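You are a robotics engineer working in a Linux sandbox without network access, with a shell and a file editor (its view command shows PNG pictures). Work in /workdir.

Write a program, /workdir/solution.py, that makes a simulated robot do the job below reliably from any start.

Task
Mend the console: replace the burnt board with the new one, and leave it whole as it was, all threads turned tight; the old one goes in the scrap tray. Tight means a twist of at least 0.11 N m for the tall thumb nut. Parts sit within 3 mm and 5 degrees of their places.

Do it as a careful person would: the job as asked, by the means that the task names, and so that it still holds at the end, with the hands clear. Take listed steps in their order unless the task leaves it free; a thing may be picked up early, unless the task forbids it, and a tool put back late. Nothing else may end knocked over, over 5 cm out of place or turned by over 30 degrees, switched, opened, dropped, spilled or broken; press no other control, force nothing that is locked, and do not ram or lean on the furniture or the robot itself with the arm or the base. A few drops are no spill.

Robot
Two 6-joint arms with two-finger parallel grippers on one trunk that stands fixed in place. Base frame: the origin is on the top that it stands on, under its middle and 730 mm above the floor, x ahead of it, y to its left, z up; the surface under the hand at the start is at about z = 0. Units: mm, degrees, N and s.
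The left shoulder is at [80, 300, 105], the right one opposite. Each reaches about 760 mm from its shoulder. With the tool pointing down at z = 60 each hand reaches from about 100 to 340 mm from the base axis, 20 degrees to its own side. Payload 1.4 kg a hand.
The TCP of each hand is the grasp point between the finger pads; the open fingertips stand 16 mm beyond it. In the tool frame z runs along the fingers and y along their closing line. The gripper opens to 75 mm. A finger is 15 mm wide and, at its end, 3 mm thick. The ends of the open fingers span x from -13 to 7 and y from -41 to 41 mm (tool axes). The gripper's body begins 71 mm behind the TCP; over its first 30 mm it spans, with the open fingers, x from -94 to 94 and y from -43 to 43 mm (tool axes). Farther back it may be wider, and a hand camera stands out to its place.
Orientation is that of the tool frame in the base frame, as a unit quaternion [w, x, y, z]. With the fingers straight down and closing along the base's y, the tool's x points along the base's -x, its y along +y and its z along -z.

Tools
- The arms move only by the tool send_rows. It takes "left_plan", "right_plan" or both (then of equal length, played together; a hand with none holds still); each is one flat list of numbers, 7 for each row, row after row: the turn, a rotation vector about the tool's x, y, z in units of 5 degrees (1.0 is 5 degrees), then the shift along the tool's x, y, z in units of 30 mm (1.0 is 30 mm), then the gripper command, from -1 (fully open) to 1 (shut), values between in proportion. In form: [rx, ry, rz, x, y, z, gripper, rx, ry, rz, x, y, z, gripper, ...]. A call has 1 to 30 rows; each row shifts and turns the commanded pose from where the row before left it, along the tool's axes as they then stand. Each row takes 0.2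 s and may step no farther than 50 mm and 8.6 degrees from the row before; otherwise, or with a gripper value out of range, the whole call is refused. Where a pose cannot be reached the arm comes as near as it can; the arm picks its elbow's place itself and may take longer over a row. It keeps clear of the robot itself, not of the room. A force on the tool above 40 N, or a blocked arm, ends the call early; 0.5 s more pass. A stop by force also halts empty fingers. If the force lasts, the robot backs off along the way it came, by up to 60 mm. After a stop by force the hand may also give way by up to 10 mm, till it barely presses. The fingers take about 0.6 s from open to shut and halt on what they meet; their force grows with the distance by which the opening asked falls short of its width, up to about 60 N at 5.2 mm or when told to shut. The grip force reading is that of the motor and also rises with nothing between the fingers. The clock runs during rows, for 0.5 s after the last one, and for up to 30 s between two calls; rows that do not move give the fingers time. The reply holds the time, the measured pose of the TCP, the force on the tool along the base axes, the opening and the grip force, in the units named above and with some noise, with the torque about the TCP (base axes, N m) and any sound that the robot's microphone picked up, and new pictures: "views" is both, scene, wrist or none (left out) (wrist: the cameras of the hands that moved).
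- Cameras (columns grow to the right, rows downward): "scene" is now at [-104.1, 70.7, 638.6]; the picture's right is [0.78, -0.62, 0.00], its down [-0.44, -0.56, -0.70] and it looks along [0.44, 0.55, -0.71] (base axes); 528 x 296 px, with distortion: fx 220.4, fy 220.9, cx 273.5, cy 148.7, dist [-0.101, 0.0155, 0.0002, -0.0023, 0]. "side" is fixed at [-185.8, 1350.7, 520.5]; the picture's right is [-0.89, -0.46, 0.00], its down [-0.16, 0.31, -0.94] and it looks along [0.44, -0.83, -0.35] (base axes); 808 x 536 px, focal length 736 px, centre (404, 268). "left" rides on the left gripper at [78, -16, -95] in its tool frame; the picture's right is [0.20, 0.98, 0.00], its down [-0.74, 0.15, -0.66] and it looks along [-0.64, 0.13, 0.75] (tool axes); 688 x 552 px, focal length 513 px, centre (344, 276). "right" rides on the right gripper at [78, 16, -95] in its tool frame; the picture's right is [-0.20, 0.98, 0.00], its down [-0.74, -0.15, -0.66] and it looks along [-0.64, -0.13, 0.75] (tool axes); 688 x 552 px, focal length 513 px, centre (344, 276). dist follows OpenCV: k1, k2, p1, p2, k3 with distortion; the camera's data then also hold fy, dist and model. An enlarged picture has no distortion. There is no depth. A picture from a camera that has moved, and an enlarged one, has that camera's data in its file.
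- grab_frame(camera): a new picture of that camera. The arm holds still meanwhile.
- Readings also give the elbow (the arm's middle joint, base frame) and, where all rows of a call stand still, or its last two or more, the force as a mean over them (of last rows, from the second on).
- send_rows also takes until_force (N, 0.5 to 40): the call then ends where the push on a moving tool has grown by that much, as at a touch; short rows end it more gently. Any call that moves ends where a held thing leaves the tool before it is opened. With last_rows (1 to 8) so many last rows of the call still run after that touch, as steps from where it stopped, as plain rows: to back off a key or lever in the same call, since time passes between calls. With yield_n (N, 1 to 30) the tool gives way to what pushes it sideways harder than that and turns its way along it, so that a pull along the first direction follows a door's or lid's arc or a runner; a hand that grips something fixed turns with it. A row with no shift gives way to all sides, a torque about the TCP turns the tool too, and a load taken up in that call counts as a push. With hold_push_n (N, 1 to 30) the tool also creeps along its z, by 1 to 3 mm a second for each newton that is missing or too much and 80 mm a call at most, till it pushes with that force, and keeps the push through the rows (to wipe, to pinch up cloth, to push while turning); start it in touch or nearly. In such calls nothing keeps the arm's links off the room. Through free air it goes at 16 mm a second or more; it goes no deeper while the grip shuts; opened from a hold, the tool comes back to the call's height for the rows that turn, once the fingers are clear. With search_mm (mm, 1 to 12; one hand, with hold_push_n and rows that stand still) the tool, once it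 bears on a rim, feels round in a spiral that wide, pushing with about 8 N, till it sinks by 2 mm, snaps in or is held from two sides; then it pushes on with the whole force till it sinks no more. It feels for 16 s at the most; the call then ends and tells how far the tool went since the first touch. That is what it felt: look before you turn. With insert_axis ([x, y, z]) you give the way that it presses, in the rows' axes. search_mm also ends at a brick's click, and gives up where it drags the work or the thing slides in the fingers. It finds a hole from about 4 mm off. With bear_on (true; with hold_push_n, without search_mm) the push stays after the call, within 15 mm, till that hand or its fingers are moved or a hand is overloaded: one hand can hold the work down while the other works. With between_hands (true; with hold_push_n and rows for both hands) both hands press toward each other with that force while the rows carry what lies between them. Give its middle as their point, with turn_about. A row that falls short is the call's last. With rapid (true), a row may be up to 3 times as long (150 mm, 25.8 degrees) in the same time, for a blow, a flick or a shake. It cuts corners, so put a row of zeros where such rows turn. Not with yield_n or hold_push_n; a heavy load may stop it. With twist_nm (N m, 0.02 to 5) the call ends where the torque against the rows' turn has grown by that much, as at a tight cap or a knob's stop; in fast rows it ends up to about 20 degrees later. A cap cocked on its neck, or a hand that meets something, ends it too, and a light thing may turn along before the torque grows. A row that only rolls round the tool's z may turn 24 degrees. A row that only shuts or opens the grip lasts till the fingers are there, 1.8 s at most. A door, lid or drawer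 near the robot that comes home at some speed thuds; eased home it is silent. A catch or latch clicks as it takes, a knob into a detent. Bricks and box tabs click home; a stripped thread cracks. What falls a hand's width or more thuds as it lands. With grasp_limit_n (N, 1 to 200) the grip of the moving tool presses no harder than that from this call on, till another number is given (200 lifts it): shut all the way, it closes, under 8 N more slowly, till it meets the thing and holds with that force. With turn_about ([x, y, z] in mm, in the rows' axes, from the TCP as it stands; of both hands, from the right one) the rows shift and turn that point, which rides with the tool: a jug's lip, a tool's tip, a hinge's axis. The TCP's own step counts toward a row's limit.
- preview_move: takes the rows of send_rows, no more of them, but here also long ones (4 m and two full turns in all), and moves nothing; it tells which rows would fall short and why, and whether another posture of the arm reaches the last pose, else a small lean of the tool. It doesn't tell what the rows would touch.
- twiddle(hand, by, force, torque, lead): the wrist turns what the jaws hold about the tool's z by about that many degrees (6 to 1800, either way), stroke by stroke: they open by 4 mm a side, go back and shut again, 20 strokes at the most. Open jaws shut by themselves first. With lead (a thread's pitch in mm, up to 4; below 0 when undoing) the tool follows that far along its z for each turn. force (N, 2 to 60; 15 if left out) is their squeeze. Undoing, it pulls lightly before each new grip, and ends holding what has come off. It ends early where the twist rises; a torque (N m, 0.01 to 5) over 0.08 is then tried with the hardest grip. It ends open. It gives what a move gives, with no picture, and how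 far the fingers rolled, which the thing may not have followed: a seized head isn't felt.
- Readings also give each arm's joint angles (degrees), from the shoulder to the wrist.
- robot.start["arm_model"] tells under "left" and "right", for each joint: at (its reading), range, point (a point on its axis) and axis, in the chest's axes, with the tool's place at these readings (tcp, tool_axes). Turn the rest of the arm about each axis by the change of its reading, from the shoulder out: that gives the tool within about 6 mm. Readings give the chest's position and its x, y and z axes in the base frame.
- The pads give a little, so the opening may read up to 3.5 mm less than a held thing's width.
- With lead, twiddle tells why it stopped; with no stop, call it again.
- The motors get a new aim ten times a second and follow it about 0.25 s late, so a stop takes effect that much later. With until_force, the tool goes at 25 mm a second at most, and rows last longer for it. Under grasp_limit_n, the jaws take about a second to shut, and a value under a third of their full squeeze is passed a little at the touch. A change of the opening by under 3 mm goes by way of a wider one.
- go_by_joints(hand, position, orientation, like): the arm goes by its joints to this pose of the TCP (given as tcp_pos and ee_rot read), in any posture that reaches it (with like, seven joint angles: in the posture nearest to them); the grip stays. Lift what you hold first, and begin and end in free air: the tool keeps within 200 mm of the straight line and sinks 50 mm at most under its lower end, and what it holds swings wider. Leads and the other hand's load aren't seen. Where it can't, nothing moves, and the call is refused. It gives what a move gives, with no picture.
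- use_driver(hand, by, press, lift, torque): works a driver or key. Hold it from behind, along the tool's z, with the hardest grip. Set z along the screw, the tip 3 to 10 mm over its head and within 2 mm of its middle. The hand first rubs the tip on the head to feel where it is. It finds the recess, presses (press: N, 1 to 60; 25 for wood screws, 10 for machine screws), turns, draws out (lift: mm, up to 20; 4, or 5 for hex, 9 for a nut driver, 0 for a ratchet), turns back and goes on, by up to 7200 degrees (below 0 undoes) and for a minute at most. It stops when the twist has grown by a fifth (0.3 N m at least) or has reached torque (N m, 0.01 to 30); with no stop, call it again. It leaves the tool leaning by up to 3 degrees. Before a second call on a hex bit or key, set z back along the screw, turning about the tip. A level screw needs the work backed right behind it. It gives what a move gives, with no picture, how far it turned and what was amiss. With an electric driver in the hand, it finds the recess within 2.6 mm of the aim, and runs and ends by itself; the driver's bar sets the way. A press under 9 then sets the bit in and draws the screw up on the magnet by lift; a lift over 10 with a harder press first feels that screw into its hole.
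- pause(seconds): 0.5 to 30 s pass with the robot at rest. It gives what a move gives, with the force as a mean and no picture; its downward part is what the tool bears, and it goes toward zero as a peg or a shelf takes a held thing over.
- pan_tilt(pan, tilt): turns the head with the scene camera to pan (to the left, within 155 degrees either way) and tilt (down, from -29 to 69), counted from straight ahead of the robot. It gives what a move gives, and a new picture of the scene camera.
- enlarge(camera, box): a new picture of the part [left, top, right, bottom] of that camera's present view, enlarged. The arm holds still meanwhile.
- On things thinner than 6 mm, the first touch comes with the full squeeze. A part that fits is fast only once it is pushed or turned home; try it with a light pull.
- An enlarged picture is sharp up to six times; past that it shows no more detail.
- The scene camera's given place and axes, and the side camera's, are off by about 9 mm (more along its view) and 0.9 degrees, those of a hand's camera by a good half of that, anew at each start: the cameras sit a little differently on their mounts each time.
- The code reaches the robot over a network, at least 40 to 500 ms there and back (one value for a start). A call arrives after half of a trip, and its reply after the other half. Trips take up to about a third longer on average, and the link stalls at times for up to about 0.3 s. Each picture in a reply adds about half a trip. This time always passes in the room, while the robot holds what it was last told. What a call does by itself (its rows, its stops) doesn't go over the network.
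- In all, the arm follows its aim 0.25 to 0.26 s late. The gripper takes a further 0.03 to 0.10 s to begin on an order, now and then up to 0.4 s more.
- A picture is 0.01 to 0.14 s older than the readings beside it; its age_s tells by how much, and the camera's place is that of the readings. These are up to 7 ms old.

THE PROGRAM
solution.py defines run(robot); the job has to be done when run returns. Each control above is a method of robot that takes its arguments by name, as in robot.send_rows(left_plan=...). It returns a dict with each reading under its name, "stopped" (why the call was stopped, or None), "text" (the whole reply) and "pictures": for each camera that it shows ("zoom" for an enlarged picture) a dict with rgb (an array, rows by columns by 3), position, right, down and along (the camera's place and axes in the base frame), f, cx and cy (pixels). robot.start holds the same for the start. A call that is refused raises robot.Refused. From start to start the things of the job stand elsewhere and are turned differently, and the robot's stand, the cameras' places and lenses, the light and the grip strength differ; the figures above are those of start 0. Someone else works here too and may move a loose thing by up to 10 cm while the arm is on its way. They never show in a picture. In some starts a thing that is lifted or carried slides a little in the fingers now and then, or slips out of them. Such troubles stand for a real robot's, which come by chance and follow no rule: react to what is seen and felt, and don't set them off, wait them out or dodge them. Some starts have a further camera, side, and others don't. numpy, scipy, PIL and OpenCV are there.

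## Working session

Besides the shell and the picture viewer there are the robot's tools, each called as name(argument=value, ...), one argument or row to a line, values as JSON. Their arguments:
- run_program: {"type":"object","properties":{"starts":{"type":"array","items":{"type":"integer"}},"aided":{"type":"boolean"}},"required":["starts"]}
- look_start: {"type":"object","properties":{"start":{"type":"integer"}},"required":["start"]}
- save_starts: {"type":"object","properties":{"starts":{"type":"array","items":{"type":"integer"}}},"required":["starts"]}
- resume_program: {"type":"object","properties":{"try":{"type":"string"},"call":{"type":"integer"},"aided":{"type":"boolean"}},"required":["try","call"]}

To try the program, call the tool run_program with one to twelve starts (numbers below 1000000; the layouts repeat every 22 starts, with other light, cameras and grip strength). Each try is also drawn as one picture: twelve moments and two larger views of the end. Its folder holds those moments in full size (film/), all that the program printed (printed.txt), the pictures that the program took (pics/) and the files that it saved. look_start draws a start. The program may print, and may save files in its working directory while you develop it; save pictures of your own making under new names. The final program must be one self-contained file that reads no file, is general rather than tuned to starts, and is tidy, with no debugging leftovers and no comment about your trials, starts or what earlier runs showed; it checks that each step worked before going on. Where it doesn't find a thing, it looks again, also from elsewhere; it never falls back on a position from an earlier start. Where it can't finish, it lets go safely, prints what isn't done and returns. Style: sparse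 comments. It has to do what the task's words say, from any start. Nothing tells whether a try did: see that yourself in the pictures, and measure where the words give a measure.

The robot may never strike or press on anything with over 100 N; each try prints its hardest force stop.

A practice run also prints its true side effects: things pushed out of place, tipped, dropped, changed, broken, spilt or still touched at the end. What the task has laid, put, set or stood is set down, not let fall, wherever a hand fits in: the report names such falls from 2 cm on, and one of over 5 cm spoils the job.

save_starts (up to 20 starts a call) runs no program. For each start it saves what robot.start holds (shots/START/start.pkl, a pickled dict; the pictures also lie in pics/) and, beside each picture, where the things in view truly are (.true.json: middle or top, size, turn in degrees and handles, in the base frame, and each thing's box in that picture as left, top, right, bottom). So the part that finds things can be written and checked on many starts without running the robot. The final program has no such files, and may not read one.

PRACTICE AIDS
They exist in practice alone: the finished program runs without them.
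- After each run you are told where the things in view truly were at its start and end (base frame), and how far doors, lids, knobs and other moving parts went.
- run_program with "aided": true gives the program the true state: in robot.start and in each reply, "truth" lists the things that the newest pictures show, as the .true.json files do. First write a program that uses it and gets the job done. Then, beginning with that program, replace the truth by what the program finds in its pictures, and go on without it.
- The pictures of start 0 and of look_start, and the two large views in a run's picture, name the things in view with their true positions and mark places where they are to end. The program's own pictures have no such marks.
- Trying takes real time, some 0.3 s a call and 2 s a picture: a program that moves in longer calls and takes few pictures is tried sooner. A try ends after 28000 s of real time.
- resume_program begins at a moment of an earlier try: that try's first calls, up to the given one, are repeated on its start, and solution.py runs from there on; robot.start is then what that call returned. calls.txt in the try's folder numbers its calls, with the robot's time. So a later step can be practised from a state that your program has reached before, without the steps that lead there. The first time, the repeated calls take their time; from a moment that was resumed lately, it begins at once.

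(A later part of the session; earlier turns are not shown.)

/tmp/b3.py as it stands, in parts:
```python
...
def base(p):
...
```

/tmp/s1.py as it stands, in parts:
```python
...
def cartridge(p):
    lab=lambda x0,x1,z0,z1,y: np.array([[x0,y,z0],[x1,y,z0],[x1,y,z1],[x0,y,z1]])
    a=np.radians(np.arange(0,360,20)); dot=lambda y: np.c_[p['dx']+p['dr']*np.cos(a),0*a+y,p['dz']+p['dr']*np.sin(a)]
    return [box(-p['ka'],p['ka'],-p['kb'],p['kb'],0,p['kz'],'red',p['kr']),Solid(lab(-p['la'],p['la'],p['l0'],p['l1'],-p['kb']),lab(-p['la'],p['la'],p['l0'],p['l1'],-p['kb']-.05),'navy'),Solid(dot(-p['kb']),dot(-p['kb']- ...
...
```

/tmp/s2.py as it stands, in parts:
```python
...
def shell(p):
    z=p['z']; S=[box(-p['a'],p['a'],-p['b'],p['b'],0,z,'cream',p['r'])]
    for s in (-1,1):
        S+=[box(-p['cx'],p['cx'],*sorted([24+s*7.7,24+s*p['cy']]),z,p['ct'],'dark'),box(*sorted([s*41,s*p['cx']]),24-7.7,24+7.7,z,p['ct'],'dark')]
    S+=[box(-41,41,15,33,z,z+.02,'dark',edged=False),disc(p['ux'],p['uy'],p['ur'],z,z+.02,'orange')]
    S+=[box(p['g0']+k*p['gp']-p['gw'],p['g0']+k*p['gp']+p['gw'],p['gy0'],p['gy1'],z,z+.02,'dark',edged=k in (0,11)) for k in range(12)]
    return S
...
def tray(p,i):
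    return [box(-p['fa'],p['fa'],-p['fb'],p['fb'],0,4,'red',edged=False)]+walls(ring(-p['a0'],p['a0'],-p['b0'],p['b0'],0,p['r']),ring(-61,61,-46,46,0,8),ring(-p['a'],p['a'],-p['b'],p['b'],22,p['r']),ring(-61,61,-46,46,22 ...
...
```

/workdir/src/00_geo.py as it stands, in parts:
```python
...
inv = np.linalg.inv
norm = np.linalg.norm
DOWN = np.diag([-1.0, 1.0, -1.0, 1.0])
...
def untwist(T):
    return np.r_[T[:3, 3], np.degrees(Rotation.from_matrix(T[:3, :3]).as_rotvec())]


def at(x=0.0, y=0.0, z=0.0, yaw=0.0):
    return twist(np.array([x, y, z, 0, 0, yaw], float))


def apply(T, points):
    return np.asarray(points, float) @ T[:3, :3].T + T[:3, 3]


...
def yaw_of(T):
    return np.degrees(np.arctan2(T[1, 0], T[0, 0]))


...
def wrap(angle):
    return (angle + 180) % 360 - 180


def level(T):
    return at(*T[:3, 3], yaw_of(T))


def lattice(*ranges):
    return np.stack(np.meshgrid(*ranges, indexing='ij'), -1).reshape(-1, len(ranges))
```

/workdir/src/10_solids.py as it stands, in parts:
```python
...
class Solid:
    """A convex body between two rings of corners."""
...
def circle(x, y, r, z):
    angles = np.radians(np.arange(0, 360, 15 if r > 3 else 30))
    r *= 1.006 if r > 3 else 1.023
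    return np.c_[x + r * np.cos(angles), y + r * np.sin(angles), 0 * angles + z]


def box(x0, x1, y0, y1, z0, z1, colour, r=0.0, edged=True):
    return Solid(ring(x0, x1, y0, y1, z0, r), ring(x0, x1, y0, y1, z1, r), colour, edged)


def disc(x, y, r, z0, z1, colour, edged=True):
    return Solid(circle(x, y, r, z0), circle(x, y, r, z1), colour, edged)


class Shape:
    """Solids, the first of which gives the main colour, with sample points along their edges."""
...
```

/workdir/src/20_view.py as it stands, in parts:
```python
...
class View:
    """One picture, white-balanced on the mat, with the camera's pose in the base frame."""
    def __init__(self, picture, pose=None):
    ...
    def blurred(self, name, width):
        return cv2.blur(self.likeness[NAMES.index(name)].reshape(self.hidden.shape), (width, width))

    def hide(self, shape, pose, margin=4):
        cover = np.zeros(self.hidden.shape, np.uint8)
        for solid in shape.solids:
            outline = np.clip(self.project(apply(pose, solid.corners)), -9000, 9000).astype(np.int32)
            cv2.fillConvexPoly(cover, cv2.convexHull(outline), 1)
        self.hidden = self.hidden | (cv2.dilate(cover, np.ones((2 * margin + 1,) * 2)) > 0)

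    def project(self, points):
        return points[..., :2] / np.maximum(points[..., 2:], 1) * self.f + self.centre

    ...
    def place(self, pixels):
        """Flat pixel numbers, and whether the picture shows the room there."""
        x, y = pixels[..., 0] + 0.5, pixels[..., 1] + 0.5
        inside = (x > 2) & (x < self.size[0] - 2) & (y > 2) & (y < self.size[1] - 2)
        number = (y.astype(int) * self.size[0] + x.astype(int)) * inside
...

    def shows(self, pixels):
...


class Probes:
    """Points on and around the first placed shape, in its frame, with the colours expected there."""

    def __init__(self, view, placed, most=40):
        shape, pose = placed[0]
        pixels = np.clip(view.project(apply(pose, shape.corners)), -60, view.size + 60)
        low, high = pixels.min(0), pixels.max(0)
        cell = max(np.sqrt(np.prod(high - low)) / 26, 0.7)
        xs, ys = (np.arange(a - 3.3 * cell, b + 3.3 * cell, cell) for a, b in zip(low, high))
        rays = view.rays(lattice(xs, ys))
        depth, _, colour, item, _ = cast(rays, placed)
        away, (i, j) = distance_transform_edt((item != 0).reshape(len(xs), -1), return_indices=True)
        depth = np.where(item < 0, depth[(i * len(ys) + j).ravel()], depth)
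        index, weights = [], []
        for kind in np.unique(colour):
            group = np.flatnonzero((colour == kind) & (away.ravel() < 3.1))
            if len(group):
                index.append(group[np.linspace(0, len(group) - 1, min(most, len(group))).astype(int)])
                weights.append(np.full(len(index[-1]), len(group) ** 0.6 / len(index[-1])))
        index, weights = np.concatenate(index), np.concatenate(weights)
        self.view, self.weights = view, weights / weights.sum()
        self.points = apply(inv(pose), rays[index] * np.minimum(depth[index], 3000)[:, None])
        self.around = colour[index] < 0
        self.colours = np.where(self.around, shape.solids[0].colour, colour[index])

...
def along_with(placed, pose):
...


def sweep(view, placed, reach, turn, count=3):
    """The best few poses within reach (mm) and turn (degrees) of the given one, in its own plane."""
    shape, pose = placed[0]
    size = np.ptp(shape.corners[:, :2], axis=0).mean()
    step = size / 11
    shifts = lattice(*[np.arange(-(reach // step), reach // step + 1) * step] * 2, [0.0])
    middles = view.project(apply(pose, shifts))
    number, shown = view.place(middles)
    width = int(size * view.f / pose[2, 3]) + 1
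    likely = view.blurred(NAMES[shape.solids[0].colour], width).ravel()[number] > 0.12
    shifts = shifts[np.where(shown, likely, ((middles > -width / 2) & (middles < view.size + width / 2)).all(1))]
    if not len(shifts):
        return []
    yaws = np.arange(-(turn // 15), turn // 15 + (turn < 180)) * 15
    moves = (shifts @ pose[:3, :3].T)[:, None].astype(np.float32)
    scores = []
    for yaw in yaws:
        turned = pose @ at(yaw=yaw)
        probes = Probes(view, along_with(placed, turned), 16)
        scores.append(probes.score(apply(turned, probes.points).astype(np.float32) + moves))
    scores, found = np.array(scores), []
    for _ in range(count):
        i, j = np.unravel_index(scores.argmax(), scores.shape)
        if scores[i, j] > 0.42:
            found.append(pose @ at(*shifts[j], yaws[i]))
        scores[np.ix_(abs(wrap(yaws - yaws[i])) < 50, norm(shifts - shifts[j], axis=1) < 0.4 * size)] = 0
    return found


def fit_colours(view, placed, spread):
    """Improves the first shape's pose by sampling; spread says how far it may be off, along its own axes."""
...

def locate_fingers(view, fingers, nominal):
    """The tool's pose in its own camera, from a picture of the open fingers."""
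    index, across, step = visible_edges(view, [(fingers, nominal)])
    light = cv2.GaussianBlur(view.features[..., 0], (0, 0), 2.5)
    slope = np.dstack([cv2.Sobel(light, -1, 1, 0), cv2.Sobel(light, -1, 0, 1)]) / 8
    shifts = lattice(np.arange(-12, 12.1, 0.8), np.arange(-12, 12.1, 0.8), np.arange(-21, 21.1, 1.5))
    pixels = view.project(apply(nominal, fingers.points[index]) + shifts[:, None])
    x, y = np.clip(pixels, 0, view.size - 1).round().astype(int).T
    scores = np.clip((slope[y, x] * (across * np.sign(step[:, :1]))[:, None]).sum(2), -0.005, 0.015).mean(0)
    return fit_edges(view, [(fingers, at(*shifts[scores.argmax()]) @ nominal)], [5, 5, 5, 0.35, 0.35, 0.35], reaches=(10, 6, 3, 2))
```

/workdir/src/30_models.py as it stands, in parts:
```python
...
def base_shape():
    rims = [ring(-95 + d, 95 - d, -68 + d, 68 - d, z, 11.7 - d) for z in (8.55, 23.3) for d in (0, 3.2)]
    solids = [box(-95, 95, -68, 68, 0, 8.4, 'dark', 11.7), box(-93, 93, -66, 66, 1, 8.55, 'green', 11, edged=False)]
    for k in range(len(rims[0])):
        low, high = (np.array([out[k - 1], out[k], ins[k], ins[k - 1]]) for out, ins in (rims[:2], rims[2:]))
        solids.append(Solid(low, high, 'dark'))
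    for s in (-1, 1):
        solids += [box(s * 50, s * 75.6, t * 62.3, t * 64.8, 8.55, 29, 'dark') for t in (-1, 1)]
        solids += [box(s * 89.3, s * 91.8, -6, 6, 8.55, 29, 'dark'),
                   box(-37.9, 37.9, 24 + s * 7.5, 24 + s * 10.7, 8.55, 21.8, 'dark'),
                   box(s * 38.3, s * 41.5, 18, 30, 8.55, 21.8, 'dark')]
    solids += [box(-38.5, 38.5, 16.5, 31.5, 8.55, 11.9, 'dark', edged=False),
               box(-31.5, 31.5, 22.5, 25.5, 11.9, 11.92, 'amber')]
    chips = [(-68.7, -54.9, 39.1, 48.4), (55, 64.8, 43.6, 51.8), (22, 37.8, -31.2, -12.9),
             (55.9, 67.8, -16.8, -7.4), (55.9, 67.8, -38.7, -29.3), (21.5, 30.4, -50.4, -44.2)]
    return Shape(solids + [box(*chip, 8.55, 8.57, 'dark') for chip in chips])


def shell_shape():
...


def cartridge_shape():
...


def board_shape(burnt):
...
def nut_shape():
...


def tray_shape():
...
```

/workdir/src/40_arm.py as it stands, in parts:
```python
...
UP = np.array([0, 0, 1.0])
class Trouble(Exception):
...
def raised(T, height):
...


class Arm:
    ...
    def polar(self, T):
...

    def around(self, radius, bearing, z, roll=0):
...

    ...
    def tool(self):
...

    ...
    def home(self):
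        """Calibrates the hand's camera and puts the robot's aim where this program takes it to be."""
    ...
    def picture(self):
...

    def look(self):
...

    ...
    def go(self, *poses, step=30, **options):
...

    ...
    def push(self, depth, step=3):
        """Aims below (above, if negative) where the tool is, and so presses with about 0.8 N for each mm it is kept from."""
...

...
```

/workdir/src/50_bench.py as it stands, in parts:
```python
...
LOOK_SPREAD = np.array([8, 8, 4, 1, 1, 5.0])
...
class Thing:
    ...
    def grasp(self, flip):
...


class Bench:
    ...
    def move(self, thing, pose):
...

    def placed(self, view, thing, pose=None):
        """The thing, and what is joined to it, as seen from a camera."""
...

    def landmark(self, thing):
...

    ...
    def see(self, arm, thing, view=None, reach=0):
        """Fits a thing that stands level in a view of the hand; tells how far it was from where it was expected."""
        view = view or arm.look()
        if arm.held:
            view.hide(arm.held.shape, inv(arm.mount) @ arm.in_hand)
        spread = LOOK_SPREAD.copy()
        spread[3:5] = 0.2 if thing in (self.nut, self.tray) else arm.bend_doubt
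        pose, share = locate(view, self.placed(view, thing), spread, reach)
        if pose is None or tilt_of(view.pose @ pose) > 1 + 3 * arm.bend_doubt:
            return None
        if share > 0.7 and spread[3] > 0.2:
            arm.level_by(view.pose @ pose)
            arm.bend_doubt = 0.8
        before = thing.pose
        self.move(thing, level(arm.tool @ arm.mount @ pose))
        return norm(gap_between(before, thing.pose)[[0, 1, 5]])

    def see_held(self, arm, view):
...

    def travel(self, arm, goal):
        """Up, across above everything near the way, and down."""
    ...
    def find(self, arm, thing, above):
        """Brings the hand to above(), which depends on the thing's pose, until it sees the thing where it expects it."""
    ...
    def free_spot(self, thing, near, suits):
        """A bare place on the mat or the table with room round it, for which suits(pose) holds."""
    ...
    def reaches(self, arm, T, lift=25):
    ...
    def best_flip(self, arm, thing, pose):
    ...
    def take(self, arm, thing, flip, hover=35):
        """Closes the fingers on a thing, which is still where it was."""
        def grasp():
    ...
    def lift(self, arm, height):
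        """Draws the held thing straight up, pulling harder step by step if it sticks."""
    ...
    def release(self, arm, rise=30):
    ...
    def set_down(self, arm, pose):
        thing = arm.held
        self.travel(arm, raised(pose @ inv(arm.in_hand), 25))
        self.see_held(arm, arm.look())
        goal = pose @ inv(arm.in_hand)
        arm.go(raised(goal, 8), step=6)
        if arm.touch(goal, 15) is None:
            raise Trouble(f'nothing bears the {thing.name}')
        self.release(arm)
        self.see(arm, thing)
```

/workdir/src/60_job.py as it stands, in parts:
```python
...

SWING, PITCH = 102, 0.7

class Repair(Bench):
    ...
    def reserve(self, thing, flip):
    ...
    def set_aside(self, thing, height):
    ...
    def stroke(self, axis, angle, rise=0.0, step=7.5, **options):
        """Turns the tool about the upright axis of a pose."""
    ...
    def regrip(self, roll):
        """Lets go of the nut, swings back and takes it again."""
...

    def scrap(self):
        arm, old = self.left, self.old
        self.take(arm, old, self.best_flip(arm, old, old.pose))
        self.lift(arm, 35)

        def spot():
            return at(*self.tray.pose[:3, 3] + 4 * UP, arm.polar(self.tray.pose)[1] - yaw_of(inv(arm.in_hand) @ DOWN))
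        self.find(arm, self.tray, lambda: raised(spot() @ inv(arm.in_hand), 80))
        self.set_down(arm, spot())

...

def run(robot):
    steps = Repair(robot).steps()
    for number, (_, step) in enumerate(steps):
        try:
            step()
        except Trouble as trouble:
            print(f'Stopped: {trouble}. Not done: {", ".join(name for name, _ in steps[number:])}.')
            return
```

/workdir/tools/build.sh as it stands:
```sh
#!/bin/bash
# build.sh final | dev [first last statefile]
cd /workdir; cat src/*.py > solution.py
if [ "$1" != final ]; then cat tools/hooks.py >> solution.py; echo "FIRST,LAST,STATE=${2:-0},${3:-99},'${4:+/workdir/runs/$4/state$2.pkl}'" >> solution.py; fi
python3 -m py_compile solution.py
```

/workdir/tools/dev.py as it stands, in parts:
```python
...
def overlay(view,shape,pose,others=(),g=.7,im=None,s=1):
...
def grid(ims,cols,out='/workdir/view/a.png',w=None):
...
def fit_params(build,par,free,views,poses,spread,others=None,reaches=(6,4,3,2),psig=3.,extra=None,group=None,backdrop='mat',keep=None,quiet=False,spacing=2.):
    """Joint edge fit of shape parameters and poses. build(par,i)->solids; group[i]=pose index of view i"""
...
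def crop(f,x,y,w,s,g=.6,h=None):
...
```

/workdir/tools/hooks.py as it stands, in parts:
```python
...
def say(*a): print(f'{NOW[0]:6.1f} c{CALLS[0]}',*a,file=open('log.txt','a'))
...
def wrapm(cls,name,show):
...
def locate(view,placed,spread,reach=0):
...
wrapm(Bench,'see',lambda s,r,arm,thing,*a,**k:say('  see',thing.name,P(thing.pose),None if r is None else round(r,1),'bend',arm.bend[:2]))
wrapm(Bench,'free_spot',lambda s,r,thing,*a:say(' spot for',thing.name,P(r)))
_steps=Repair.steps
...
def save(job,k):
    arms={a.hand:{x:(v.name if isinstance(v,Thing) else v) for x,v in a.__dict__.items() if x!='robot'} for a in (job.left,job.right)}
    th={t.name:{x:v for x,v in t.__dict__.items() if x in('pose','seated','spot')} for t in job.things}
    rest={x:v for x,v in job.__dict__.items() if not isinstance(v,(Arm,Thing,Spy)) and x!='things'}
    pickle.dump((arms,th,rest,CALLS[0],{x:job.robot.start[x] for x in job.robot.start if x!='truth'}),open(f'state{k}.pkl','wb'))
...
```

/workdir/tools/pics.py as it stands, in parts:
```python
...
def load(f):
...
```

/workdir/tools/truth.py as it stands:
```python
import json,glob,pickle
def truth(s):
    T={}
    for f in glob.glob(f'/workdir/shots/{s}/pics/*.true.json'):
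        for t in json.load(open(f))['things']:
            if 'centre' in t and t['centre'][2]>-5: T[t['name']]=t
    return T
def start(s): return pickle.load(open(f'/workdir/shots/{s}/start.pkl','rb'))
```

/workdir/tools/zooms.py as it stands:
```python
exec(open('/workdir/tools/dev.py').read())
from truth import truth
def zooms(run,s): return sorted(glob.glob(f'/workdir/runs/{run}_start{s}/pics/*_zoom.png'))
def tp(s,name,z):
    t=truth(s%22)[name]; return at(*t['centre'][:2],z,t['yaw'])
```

View /workdir/view/a.png

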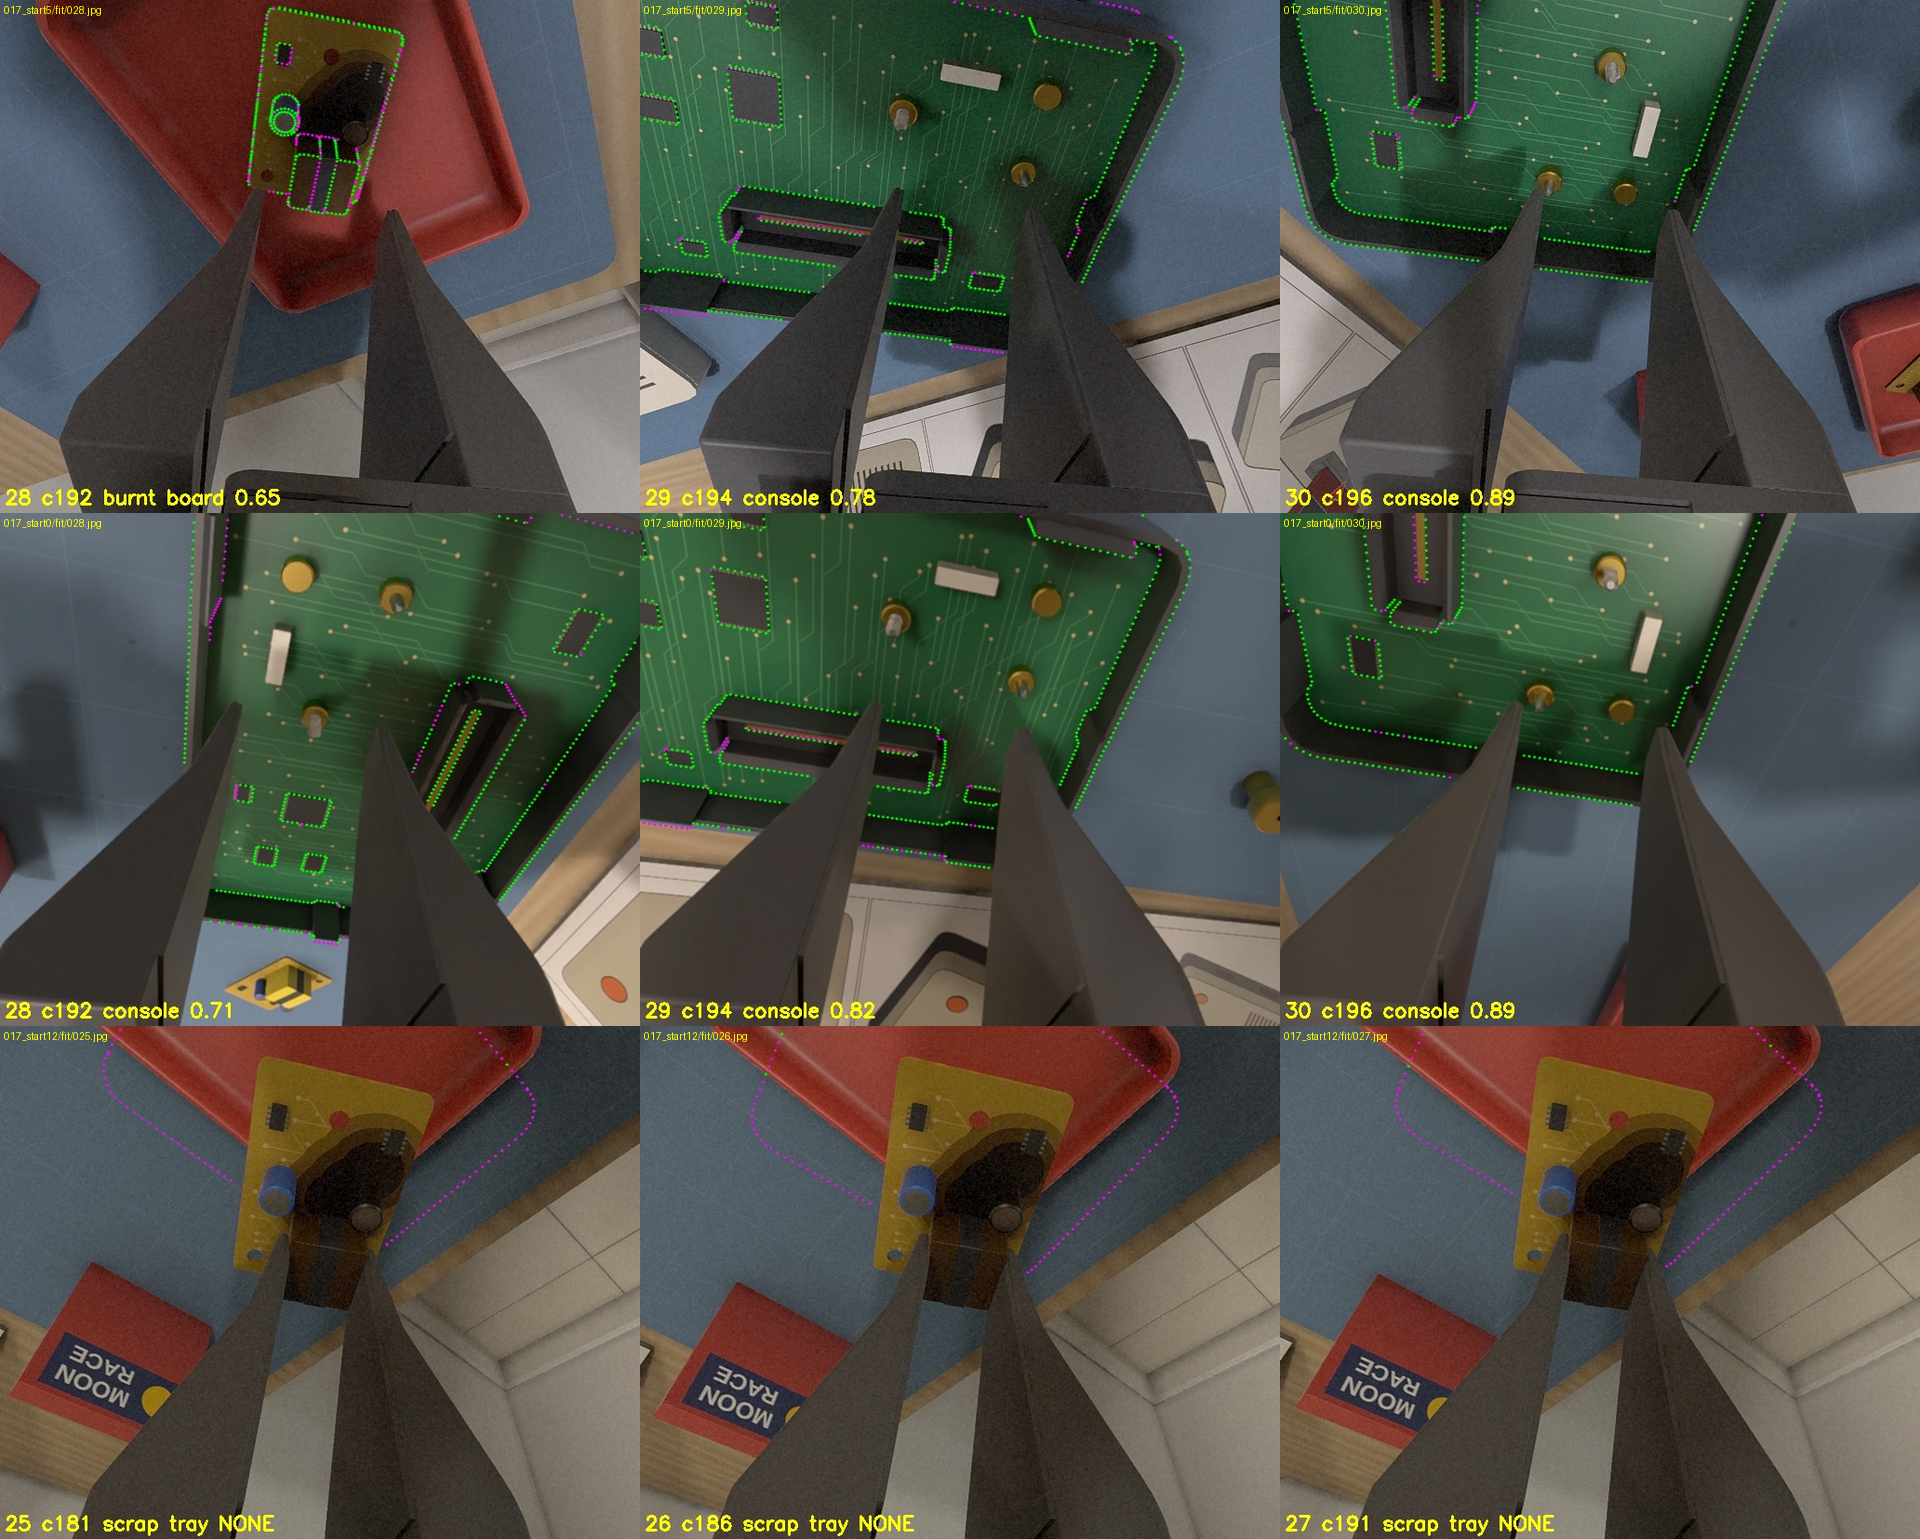

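```bash
cd /workdir && export OMP_NUM_THREADS=1
cat >> tools/dev.py <<'E'
SHAPES={'console':base_shape(),'top shell':shell_shape(),'cartridge':cartridge_shape(),'thumb nut':nut_shape(),'burnt board':board_shape(True),'new board':board_shape(False),'scrap tray':tray_shape()}
def case(run,k):
    d=pickle.load(open(f'/workdir/runs/{run}/fit/{k:03d}.pkl','rb')); rgb=cv2.imdecode(d['jpg'],1)
    v=View(dict(rgb=rgb,f=d['f'],cx=d['centre'][0]+.5,cy=d['centre'][1]+.5),d['pose']); v.hidden=np.unpackbits(d['hidden'])[:rgb.shape[0]*rgb.shape[1]].reshape(rgb.shape[:2])>0
    d['names']=[n for n,p in d['placed']]; d['placed']=[(SHAPES[n],p) for n,p in d['placed']]; return v,d
E
cat > /tmp/g.py <<'E'
exec(open('/workdir/tools/zooms.py').read())
ims=[]
for r,k in (('017_start0',28),('017_start0',29),('017_start0',30),('017_start5',29),('017_start5',30)):
    v,d=case(r,k)
    for p in ((-18,-28,16),(-62,-14,16)):
        x,y=v.project(apply(d['found'],np.array(p))).astype(int); ims.append(crop(v.rgb,x-35,y-35,70,5,.7))
grid(ims[::2]+ims[1::2],5)
E
python3 /tmp/g.py
```

```text
(no output)
```

View /workdir/view/a.png

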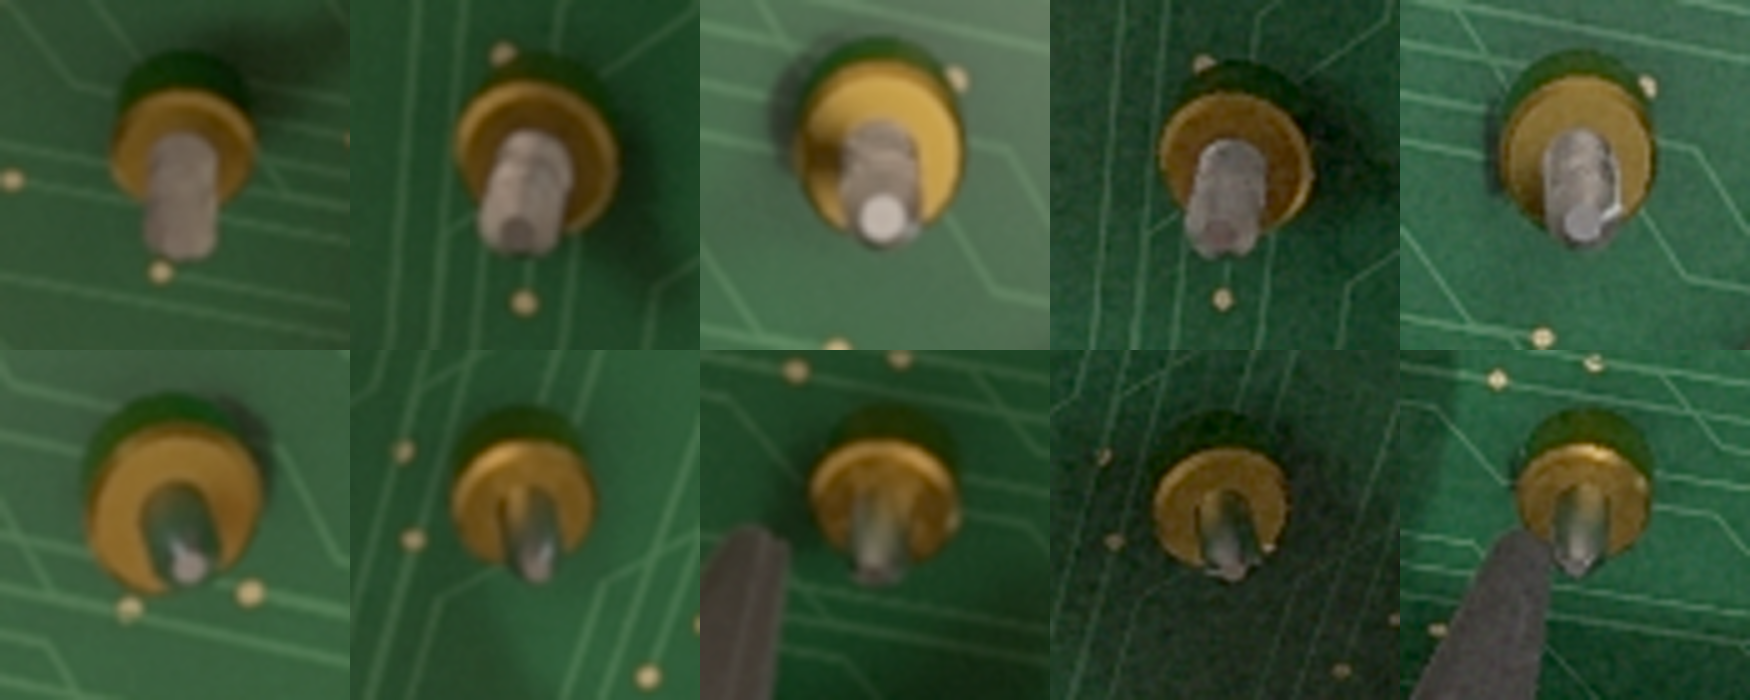

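```bash
cd /workdir && export OMP_NUM_THREADS=1 && cat > /tmp/g.py <<'E'
exec(open('/workdir/tools/zooms.py').read())
C=[case(r,k) for r,k in (('017_start0',28),('017_start0',29),('017_start0',30),('017_start5',29),('017_start5',30))]
V=[c[0] for c in C]; P=[c[1]['found'] for c in C]
B=base_shape().solids
def build(p,e=0):
    return B+[disc(p['sx'],p['sy'],p['r'],p['z']-.01,p['z'],'amber'),disc(p['px'],p['py'],p['r'],p['z']-.01,p['z'],'amber'),disc(p['qx'],p['qy'],p['r'],p['z']-.01,p['z'],'amber'),
      box(p['x0'],p['x1'],p['y0'],p['y1'],8.55,p['wz'],'cream'),
      Solid(circle(p['sx'],p['sy'],p['sr'],p['z']),circle(p['sx'],p['sy'],p['sr'],p['sz']),'grey')]
par=dict(sx=-18,sy=-28,px=-62,py=-14,qx=-62,qy=-42,r=4,z=14,x0=-46,x1=-30,y0=-46,y1=-42,wz=14,sr=2,sz=22)
par,P=fit_params(build,par,list(par),V,P,[3,3,3,2,2,2],reaches=(10,8,6,4,3,2,2),spacing=1.5)
S=Shape(build(par),1.5)
ims=[]
for v,p in zip(V,P):
    im=overlay(v,S,p,s=2); x,y=(2*v.project(apply(p,np.array([-40,-28,14])))).astype(int); ims.append(im[max(0,y-220):y+220,max(0,x-260):x+260])
grid(ims,3)
# heights by triangulation of axis: draw ticks
ims=[]
for v,p in zip(V,P):
  for c in ((par['sx'],par['sy']),(par['px'],par['py'])):
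    x,y=v.project(apply(p,np.array([*c,17]))).astype(int); im=crop(v.rgb,x-25,y-25,50,7,.7).copy()
    for z in (14,20,22,24):
        u=(v.project(apply(p,np.array([*c,z])))-[x-25,y-25]+.5)*7-.5; cv2.circle(im,tuple(u.round().astype(int).tolist()),2,(255,0,0),-1)
    ims.append(im)
grid(ims[::2]+ims[1::2],5,'/workdir/view/b.png')
E
python3 /tmp/g.py
```

```text
sx=-17.89(0.05), sy=-27.93(0.04), px=-61.94(0.08), py=-14.02(0.08), qx=-61.89(0.06), qy=-41.92(0.05), r=4.52(0.03), z=13.67(0.11), x0=-46.03(0.07), x1=-27.70(0.06), y0=-46.12(0.04), y1=-40.73(0.04), wz=14.07(0.10), sr=2.23(0.03), sz=21.26(0.23)
share [0.77 0.8  0.8  0.77 0.87]
```

View /workdir/view/b.png

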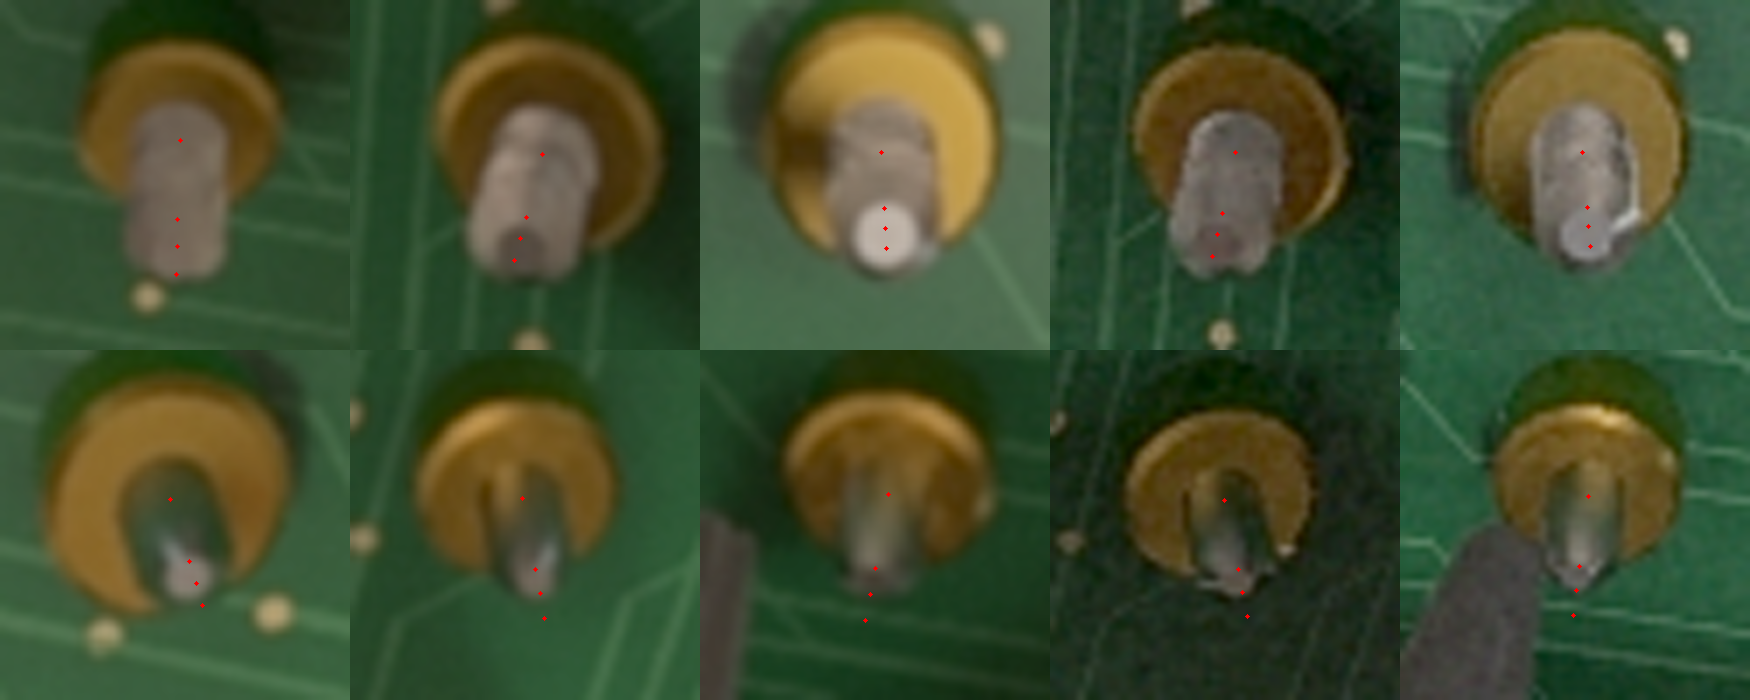

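```bash
cd /workdir && export OMP_NUM_THREADS=1
python3 - <<'E'
s=open('src/30_models.py').read()
s=s.replace("""    chips = [""","""    solids += [disc(x, y, 4.5, 13.68, 13.7, 'amber') for x, y in ((-18, -28), (-62, -14), (-62, -42))]
    solids += [box(-46, -27.7, -46.1, -40.7, 8.55, 13.9, 'cream'), disc(-18, -28, 2.1, 13.7, 22, 'grey', edged=False)]
    chips = [""")
open('src/30_models.py','w').write(s)
s=open('src/20_view.py').read()
s=s.replace("pixels = np.clip(view.project(apply(pose, shape.corners)), -60, view.size + 60)","pixels = np.clip(view.project(apply(pose, shape.corners)), -border, view.size + border)")
s=s.replace("def __init__(self, view, placed, most=40):","def __init__(self, view, placed, most=40, border=60):")
s=s.replace("Probes(view, along_with(placed, turned), 16)","Probes(view, along_with(placed, turned), 16 + 40 * (len(shape.solids) == 1), 500)")
open('src/20_view.py','w').write(s)
E
cat > /tmp/g.py <<'E'
exec(open('/workdir/tools/zooms.py').read())
import time
for r,s in (('017_start12',12),('017_start5',5),('017_start0',0),('016_start20',20)):
  for f in sorted(glob.glob(f'/workdir/runs/{r}/fit/*.pkl')):
    k=int(f[-7:-4]); 
    if pickle.load(open(f,'rb'))['placed'][0][0]!='scrap tray': continue
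    v,d=case(r,k); pl=d['placed']; T=tp(s,'scrap tray',6); out=[]; t0=time.time()
    for sh in ((0,0),(60,40),(-70,30)):
        p=along_with(pl,pl[0][1]@at(*sh)); best=(0,None)
        for st in sweep(v,p,130,90):
            pose,sc=fit_colours(v,along_with(p,st),np.array([8,8,.1,.1,.1,8]))
            if sc>best[0]: best=sc,pose
        out.append((round(best[0],2),None if best[1] is None else untwist(inv(T)@v.pose@best[1])[[0,1,5]].round()))
    print(r,k,out,round(time.time()-t0,1))
E
python3 /tmp/g.py | sed 's/array//g;s/np.float64//g'
```

```text
017_start12 25 [((0.58), ([-44., 135., 100.])), ((0.56), ([-33.,  36.,  97.])), ((0.59), ([-18.,  16., -95.]))] 0.3
017_start12 26 [((0.56), ([-24.,  18.,  97.])), ((0.58), ([ -15.,   -3., -107.])), ((0.58), ([ -10.,    9., -167.]))] 0.3
017_start12 27 [((0.56), ([-33.,  33., -73.])), ((0.6), ([-49., 173.,  -1.])), ((0.62), ([-47., 170.,   3.]))] 0.3
017_start5 25 [((0.66), ([-18.,   2., -10.])), ((0.64), ([-6., -1., -1.])), ((0.64), ([-10.,  -5.,   6.]))] 0.3
017_start5 26 [((0.61), ([-51.,   8., -17.])), ((0.6), ([-25.,  -6.,  13.])), ((0.65), ([-24.,  -4.,  10.]))] 0.3
017_start0 24 [((0.64), ([-27.,   6.,  90.])), ((0.63), ([-17.,  -3.,  -1.])), ((0.66), ([-30.,   2.,  -7.]))] 0.3
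017_start0 25 [((0.6), ([-55.,   1., -26.])), ((0.58), ([-45.,   4., -85.])), ((0.59), ([-39.,  -5.,  73.]))] 0.2
016_start20 15 [((0.57), ([-32., -83., 111.])), ((0.58), ([-44., -95.,  87.])), ((0.55), ([ -51.,  -82., -150.]))] 0.2
016_start20 16 [((0.56), ([ -20.,  -86., -143.])), ((0.56), ([ -17.,  -76., -154.])), ((0.54), ([ -16.,  -80., -138.]))] 0.2
016_start20 17 [((0.57), ([-18., -93., -86.])), ((0.54), ([ -23.,  -84., -135.])), ((0.54), ([-24., -73., 168.]))] 0.3
```

```bash
cd /workdir && export OMP_NUM_THREADS=1 && python3 - <<'E'
s=open('src/20_view.py').read()
s=s.replace("pixels = np.clip(view.project(apply(pose, shape.corners)), -border, view.size + border)","pixels = np.clip(view.project(apply(pose, shape.corners)), -60, view.size + 60)")
s=s.replace("def __init__(self, view, placed, most=40, border=60):","def __init__(self, view, placed, most=40):")
s=s.replace("Probes(view, along_with(placed, turned), 16 + 40 * (len(shape.solids) == 1), 500)","Probes(view, along_with(placed, turned), 16)")
s=s.replace('''def locate_fingers(''','''def locate_tray(view, guess):
    """The base-frame pose whose outline takes in most red and least else, even if little of it shows."""
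    span = np.arange(-220, 221, 5.0)
    cells = lattice(span, span, [0.0])
    number, shown = view.place(view.project(apply(inv(view.pose), cells + guess[:3, 3] + [0, 0, 11])))
    red = (shown * (2 * view.blurred('red', 5).ravel()[number] - 1)).reshape(len(span), -1)
    best, best_score = None, 70
    for turn in range(-90, 90, 6):
        outline = np.float64((abs(apply(at(yaw=-yaw_of(guess) - turn), cells)[:, :2]) < [66, 51]).all(1))
        scores = cv2.filter2D(red, -1, outline.reshape(red.shape), borderType=cv2.BORDER_CONSTANT).ravel()
        scores -= 0.15 * norm(cells, axis=1) + 0.15 * abs(turn)
        if scores.max() > best_score:
            best, best_score = at(*cells[scores.argmax()]) @ guess @ at(yaw=turn), scores.max()
    return best


def locate_fingers(''')
open('src/20_view.py','w').write(s)
E
cat > /tmp/g.py <<'E'
exec(open('/workdir/tools/zooms.py').read())
import time
for r,s in (('017_start12',12),('017_start5',5),('017_start0',0),('016_start20',20)):
  th=pickle.load(open(f'/workdir/runs/{r}/state5.pkl','rb'))[1]
  for f in sorted(glob.glob(f'/workdir/runs/{r}/fit/*.pkl')):
    k=int(f[-7:-4]); 
    if pickle.load(open(f,'rb'))['placed'][0][0]!='scrap tray': continue
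    v,d=case(r,k); pl=d['placed']; T=tp(s,'scrap tray',6); out=[]; t0=time.time()
    v.hide(SHAPES['cartridge'],inv(v.pose)@th['cartridge']['pose'],12)
    for sh in ((0,0),(60,40),(-70,30)):
        p=locate_tray(v,level(v.pose@pl[0][1])@at(*sh))
        out.append(None if p is None else untwist(inv(T)@p)[[0,1,5]].round())
    print(r,k,out,round(time.time()-t0,1))
E
python3 /tmp/g.py | sed 's/array//g;s/np.float64//g'
```

```text
017_start12 25 [None, None, None] 0.2
017_start12 26 [None, None, None] 0.2
017_start12 27 [None, None, None] 0.2
017_start5 25 [([-6., -4.,  5.]), None, ([-13.,  -3.,   5.])] 0.2
017_start5 26 [None, None, None] 0.2
017_start0 24 [([-5., -9.,  1.]), ([-4., -8.,  1.]), ([-3., -6., -5.])] 0.2
017_start0 25 [None, None, None] 0.2
016_start20 15 [None, None, None] 0.2
016_start20 16 [None, None, None] 0.2
016_start20 17 [None, None, None] 0.2
```

```bash
cd /workdir && export OMP_NUM_THREADS=1 && python3 - <<'E'
s=open('src/50_bench.py').read()
s=s.replace('''        spread = LOOK_SPREAD.copy()
        spread[3:5] = 0.2 if thing in (self.nut, self.tray) else arm.bend_doubt
        pose, share = locate(view, self.placed(view, thing), spread, reach)
''','''        spread = LOOK_SPREAD.copy()
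        spread[3:5] = 0.2 if thing is self.nut else arm.bend_doubt
        if thing is self.tray:
            view.hide(self.cartridge.shape, inv(view.pose) @ self.cartridge.pose, 12)
            pose, share = locate_tray(view, thing.pose), 0
        else:
            pose, share = locate(view, self.placed(view, thing), spread, reach)
''')
s=s.replace('''        self.see(arm, thing)
''','''        self.see(arm, thing)

    def watch(self, arm, mark):
        """Measures the held thing and the part that it goes into, in one picture."""
        view = arm.look()
        if not self.see_held(arm, view) and arm.gap < arm.held.width - 4:
            raise Trouble(f'the {arm.held.name} has slipped from the fingers')
        return self.see(arm, mark, view)

    def seat_of(self, thing):
        return self.base.pose @ thing.seat

    def off_seat(self, arm):
        return untwist(inv(self.seat_of(arm.held)) @ arm.tool @ arm.in_hand)

    def insert(self, arm, entry, tip=(0, 0, 0)):
        """Lines the held thing up above its seat, where it meets its guides at the height entry, and feels it in."""
        thing = arm.held
        mark = self.landmark(self.base)

        def goal(height, x=0.0, y=0.0):
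            return self.seat_of(thing) @ at(x, y, height) @ inv(arm.in_hand)

        def off():
            pose = inv(self.seat_of(thing)) @ arm.tool @ arm.in_hand
            return np.r_[apply(pose, tip) - tip, yaw_of(pose)]

        self.find(arm, mark, lambda: goal(entry + 22))
        self.watch(arm, mark)
        for _ in range(5):
            for height in (entry + 9, entry + 4, entry + 3, entry + 3):
                arm.go(goal(height), step=4)
                self.watch(arm, mark)
                if height < entry + 5 and norm(off()[:2]) < 0.9 and abs(off()[3]) < 1.5:
                    break
            for radius in (0, 0.8, 1.4):
                ways = np.radians(np.arange(0, 360, 45) if radius else [])
                circle = [goal(entry - 4, radius * np.cos(way), radius * np.sin(way)) for way in ways]
                arm.go(*circle, goal(entry - 4), step=2, learn=0, rest=2)
                self.watch(arm, mark)
                if off()[2] < entry - 2:
                    return
        raise Trouble(f'the {thing.name} does not go into its place')
''')
open('src/50_bench.py','w').write(s)
s=open('src/20_view.py').read()
s=s.replace('"""The base-frame pose whose outline','"""The pose whose outline').replace('''best, best_score = at(*cells[scores.argmax()]) @ guess @ at(yaw=turn), scores.max()''','''best, best_score = inv(view.pose) @ at(*cells[scores.argmax()]) @ guess @ at(yaw=turn), scores.max()''')
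open('src/20_view.py','w').write(s)
s=open('src/60_job.py').read()
a=s.index("    def scrap(self"); b=s.index("def run(robot)")
s=s[:a]+'''    def beside_tray(self):
        radius, bearing = self.left.polar(self.tray.pose)
        return self.left.around(np.clip(radius - 50, 170, 340), bearing - np.degrees(70 / radius), 135)

    def scrap(self):
        arm, old = self.left, self.old
        self.take(arm, old, self.best_flip(arm, old, old.pose))
        self.lift(arm, 30)
        self.find(arm, self.tray, self.beside_tray)
        self.set_down(arm, at(*self.tray.pose[:3, 3] + 4 * UP, arm.polar(self.tray.pose)[1] - yaw_of(inv(arm.in_hand) @ DOWN)))

    def flips(self, arm, thing, *poses):
        return [flip for flip in (180, 0) if all(self.reaches(arm, pose @ thing.grasp(flip)) for pose in poses)]

    def fetch(self, thing):
        """Takes a loose thing in the left hand so that it can go to its seat; moves it nearer or turns it first if need be."""
        for _ in range(4):
            seat = self.seat_of(thing)
            flips = self.flips(self.left, thing, thing.pose, seat)
            if flips:
                self.take(self.left, thing, flips[0])
                return self.lift(self.left, 20)
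            arm = self.left if self.flips(self.left, thing, thing.pose) else self.right
            if not arm.homed:
                arm.home()
            flip = self.best_flip(arm, thing, thing.pose)
            spot = self.free_spot(thing, thing.pose, lambda pose: self.reaches(arm, pose @ thing.grasp(flip), 60) and all(
                self.flips(self.left, thing, pose @ at(yaw=turn) @ at(y=turn), seat) for turn in (-25, 25)))
            self.take(arm, thing, flip)
            self.lift(arm, 20)
            self.set_down(arm, spot)
            if arm is self.right:
                self.travel(arm, arm.around(300, 0, 150))
        raise Trouble(f'the {thing.name} is out of reach')

    def seat_home(self, arm, press):
        """Sinks the held thing onto its seat, presses it home, and lets go."""
        thing = arm.held
        goal = self.seat_of(thing) @ inv(arm.in_hand)
        arm.go(raised(goal, -press), step=2, learn=0, rest=3)
        self.watch(arm, self.landmark(self.base))
        if abs(self.off_seat(arm)[2]) > 2:
            raise Trouble(f'the {thing.name} does not sit right')
        thing.seated, thing.pose = True, self.seat_of(thing)
        self.release(arm)

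    def fit_board(self):
        self.fetch(self.new)
        self.insert(self.left, 8.6, (20, 0, 0))
        self.seat_home(self.left, 4)

    def start_nut(self):
        arm, nut = self.left, self.nut
        self.take(arm, nut, wrap(arm.polar(nut.pose)[1] - yaw_of(nut.pose)))
        self.lift(arm, 20)
        nut.seat = at(*nut.seat[:2, 3], NUT_FOOT)
        turn = arm.polar(self.seat_of(nut))[1] + SWING - yaw_of(self.seat_of(nut) @ inv(arm.in_hand) @ DOWN)
        nut.seat = nut.seat @ at(yaw=turn)
        self.insert(arm, 7)

    def screw_on(self):
        arm, nut = self.left, self.nut
        for count in range(9):
            arm.push(4)
            self.stroke(level(arm.tool @ arm.in_hand), -2 * SWING, -4)
            if count < 2:
                arm.push(-6)
            nut.seated, nut.seat = True, at(*nut.seat[:2, 3], NUT_FOOT + THREAD - (count + 1) * PITCH * SWING / 180)
            self.move(self.base, self.base.pose)
            if not self.regrip(SWING):
                raise Trouble('lost')

    def steps(self):
        return [
            ('find the parts', self.survey),
            ('plan', lambda: self.reserve(self.shell, self.best_flip(self.left, self.shell, self.shell.pose))),
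            ('take the cartridge out', lambda: self.set_aside(self.cartridge, 55)),
            ('take the top shell off', lambda: self.set_aside(self.shell, 25)),
            ('undo the thumb nut', self.unscrew),
            ('put the burnt board in the scrap tray', self.scrap),
            ('fit the new board', self.fit_board),
            ('start the nut', self.start_nut),
            ('screw', self.screw_on),
            ('end', lambda: None),
        ]


'''+s[b:]
s=s.replace("SWING, PITCH = 102, 0.7","SWING, PITCH, THREAD, NUT_FOOT = 102, 0.7, 4.2, 15.6")
open('src/60_job.py','w').write(s)
s=open('tools/hooks.py').read()
s=s.replace("wrapm(Bench,'free_spot'","wrapm(Bench,'watch',lambda s,r,arm,*a:say('  WATCH off',s.off_seat(arm),'tip',apply(inv(s.seat_of(arm.held))@arm.tool@arm.in_hand,np.array([20.,0,0]))-[20,0,0],'inhand',untwist(arm.in_hand@arm.held.grasp(0))))\nwrapm(Bench,'free_spot'")
s=s.replace("if x in('pose','seated','spot')","if x in('pose','seated','spot','seat')")
open('tools/hooks.py','w').write(s)
E
tools/build.sh dev 6 99 017_start0; python3 -c "
import pickle
for s in (0,5): print(pickle.load(open(f'/workdir/runs/017_start{s}/state6.pkl','rb'))[3])"
```

```text
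190
192
```

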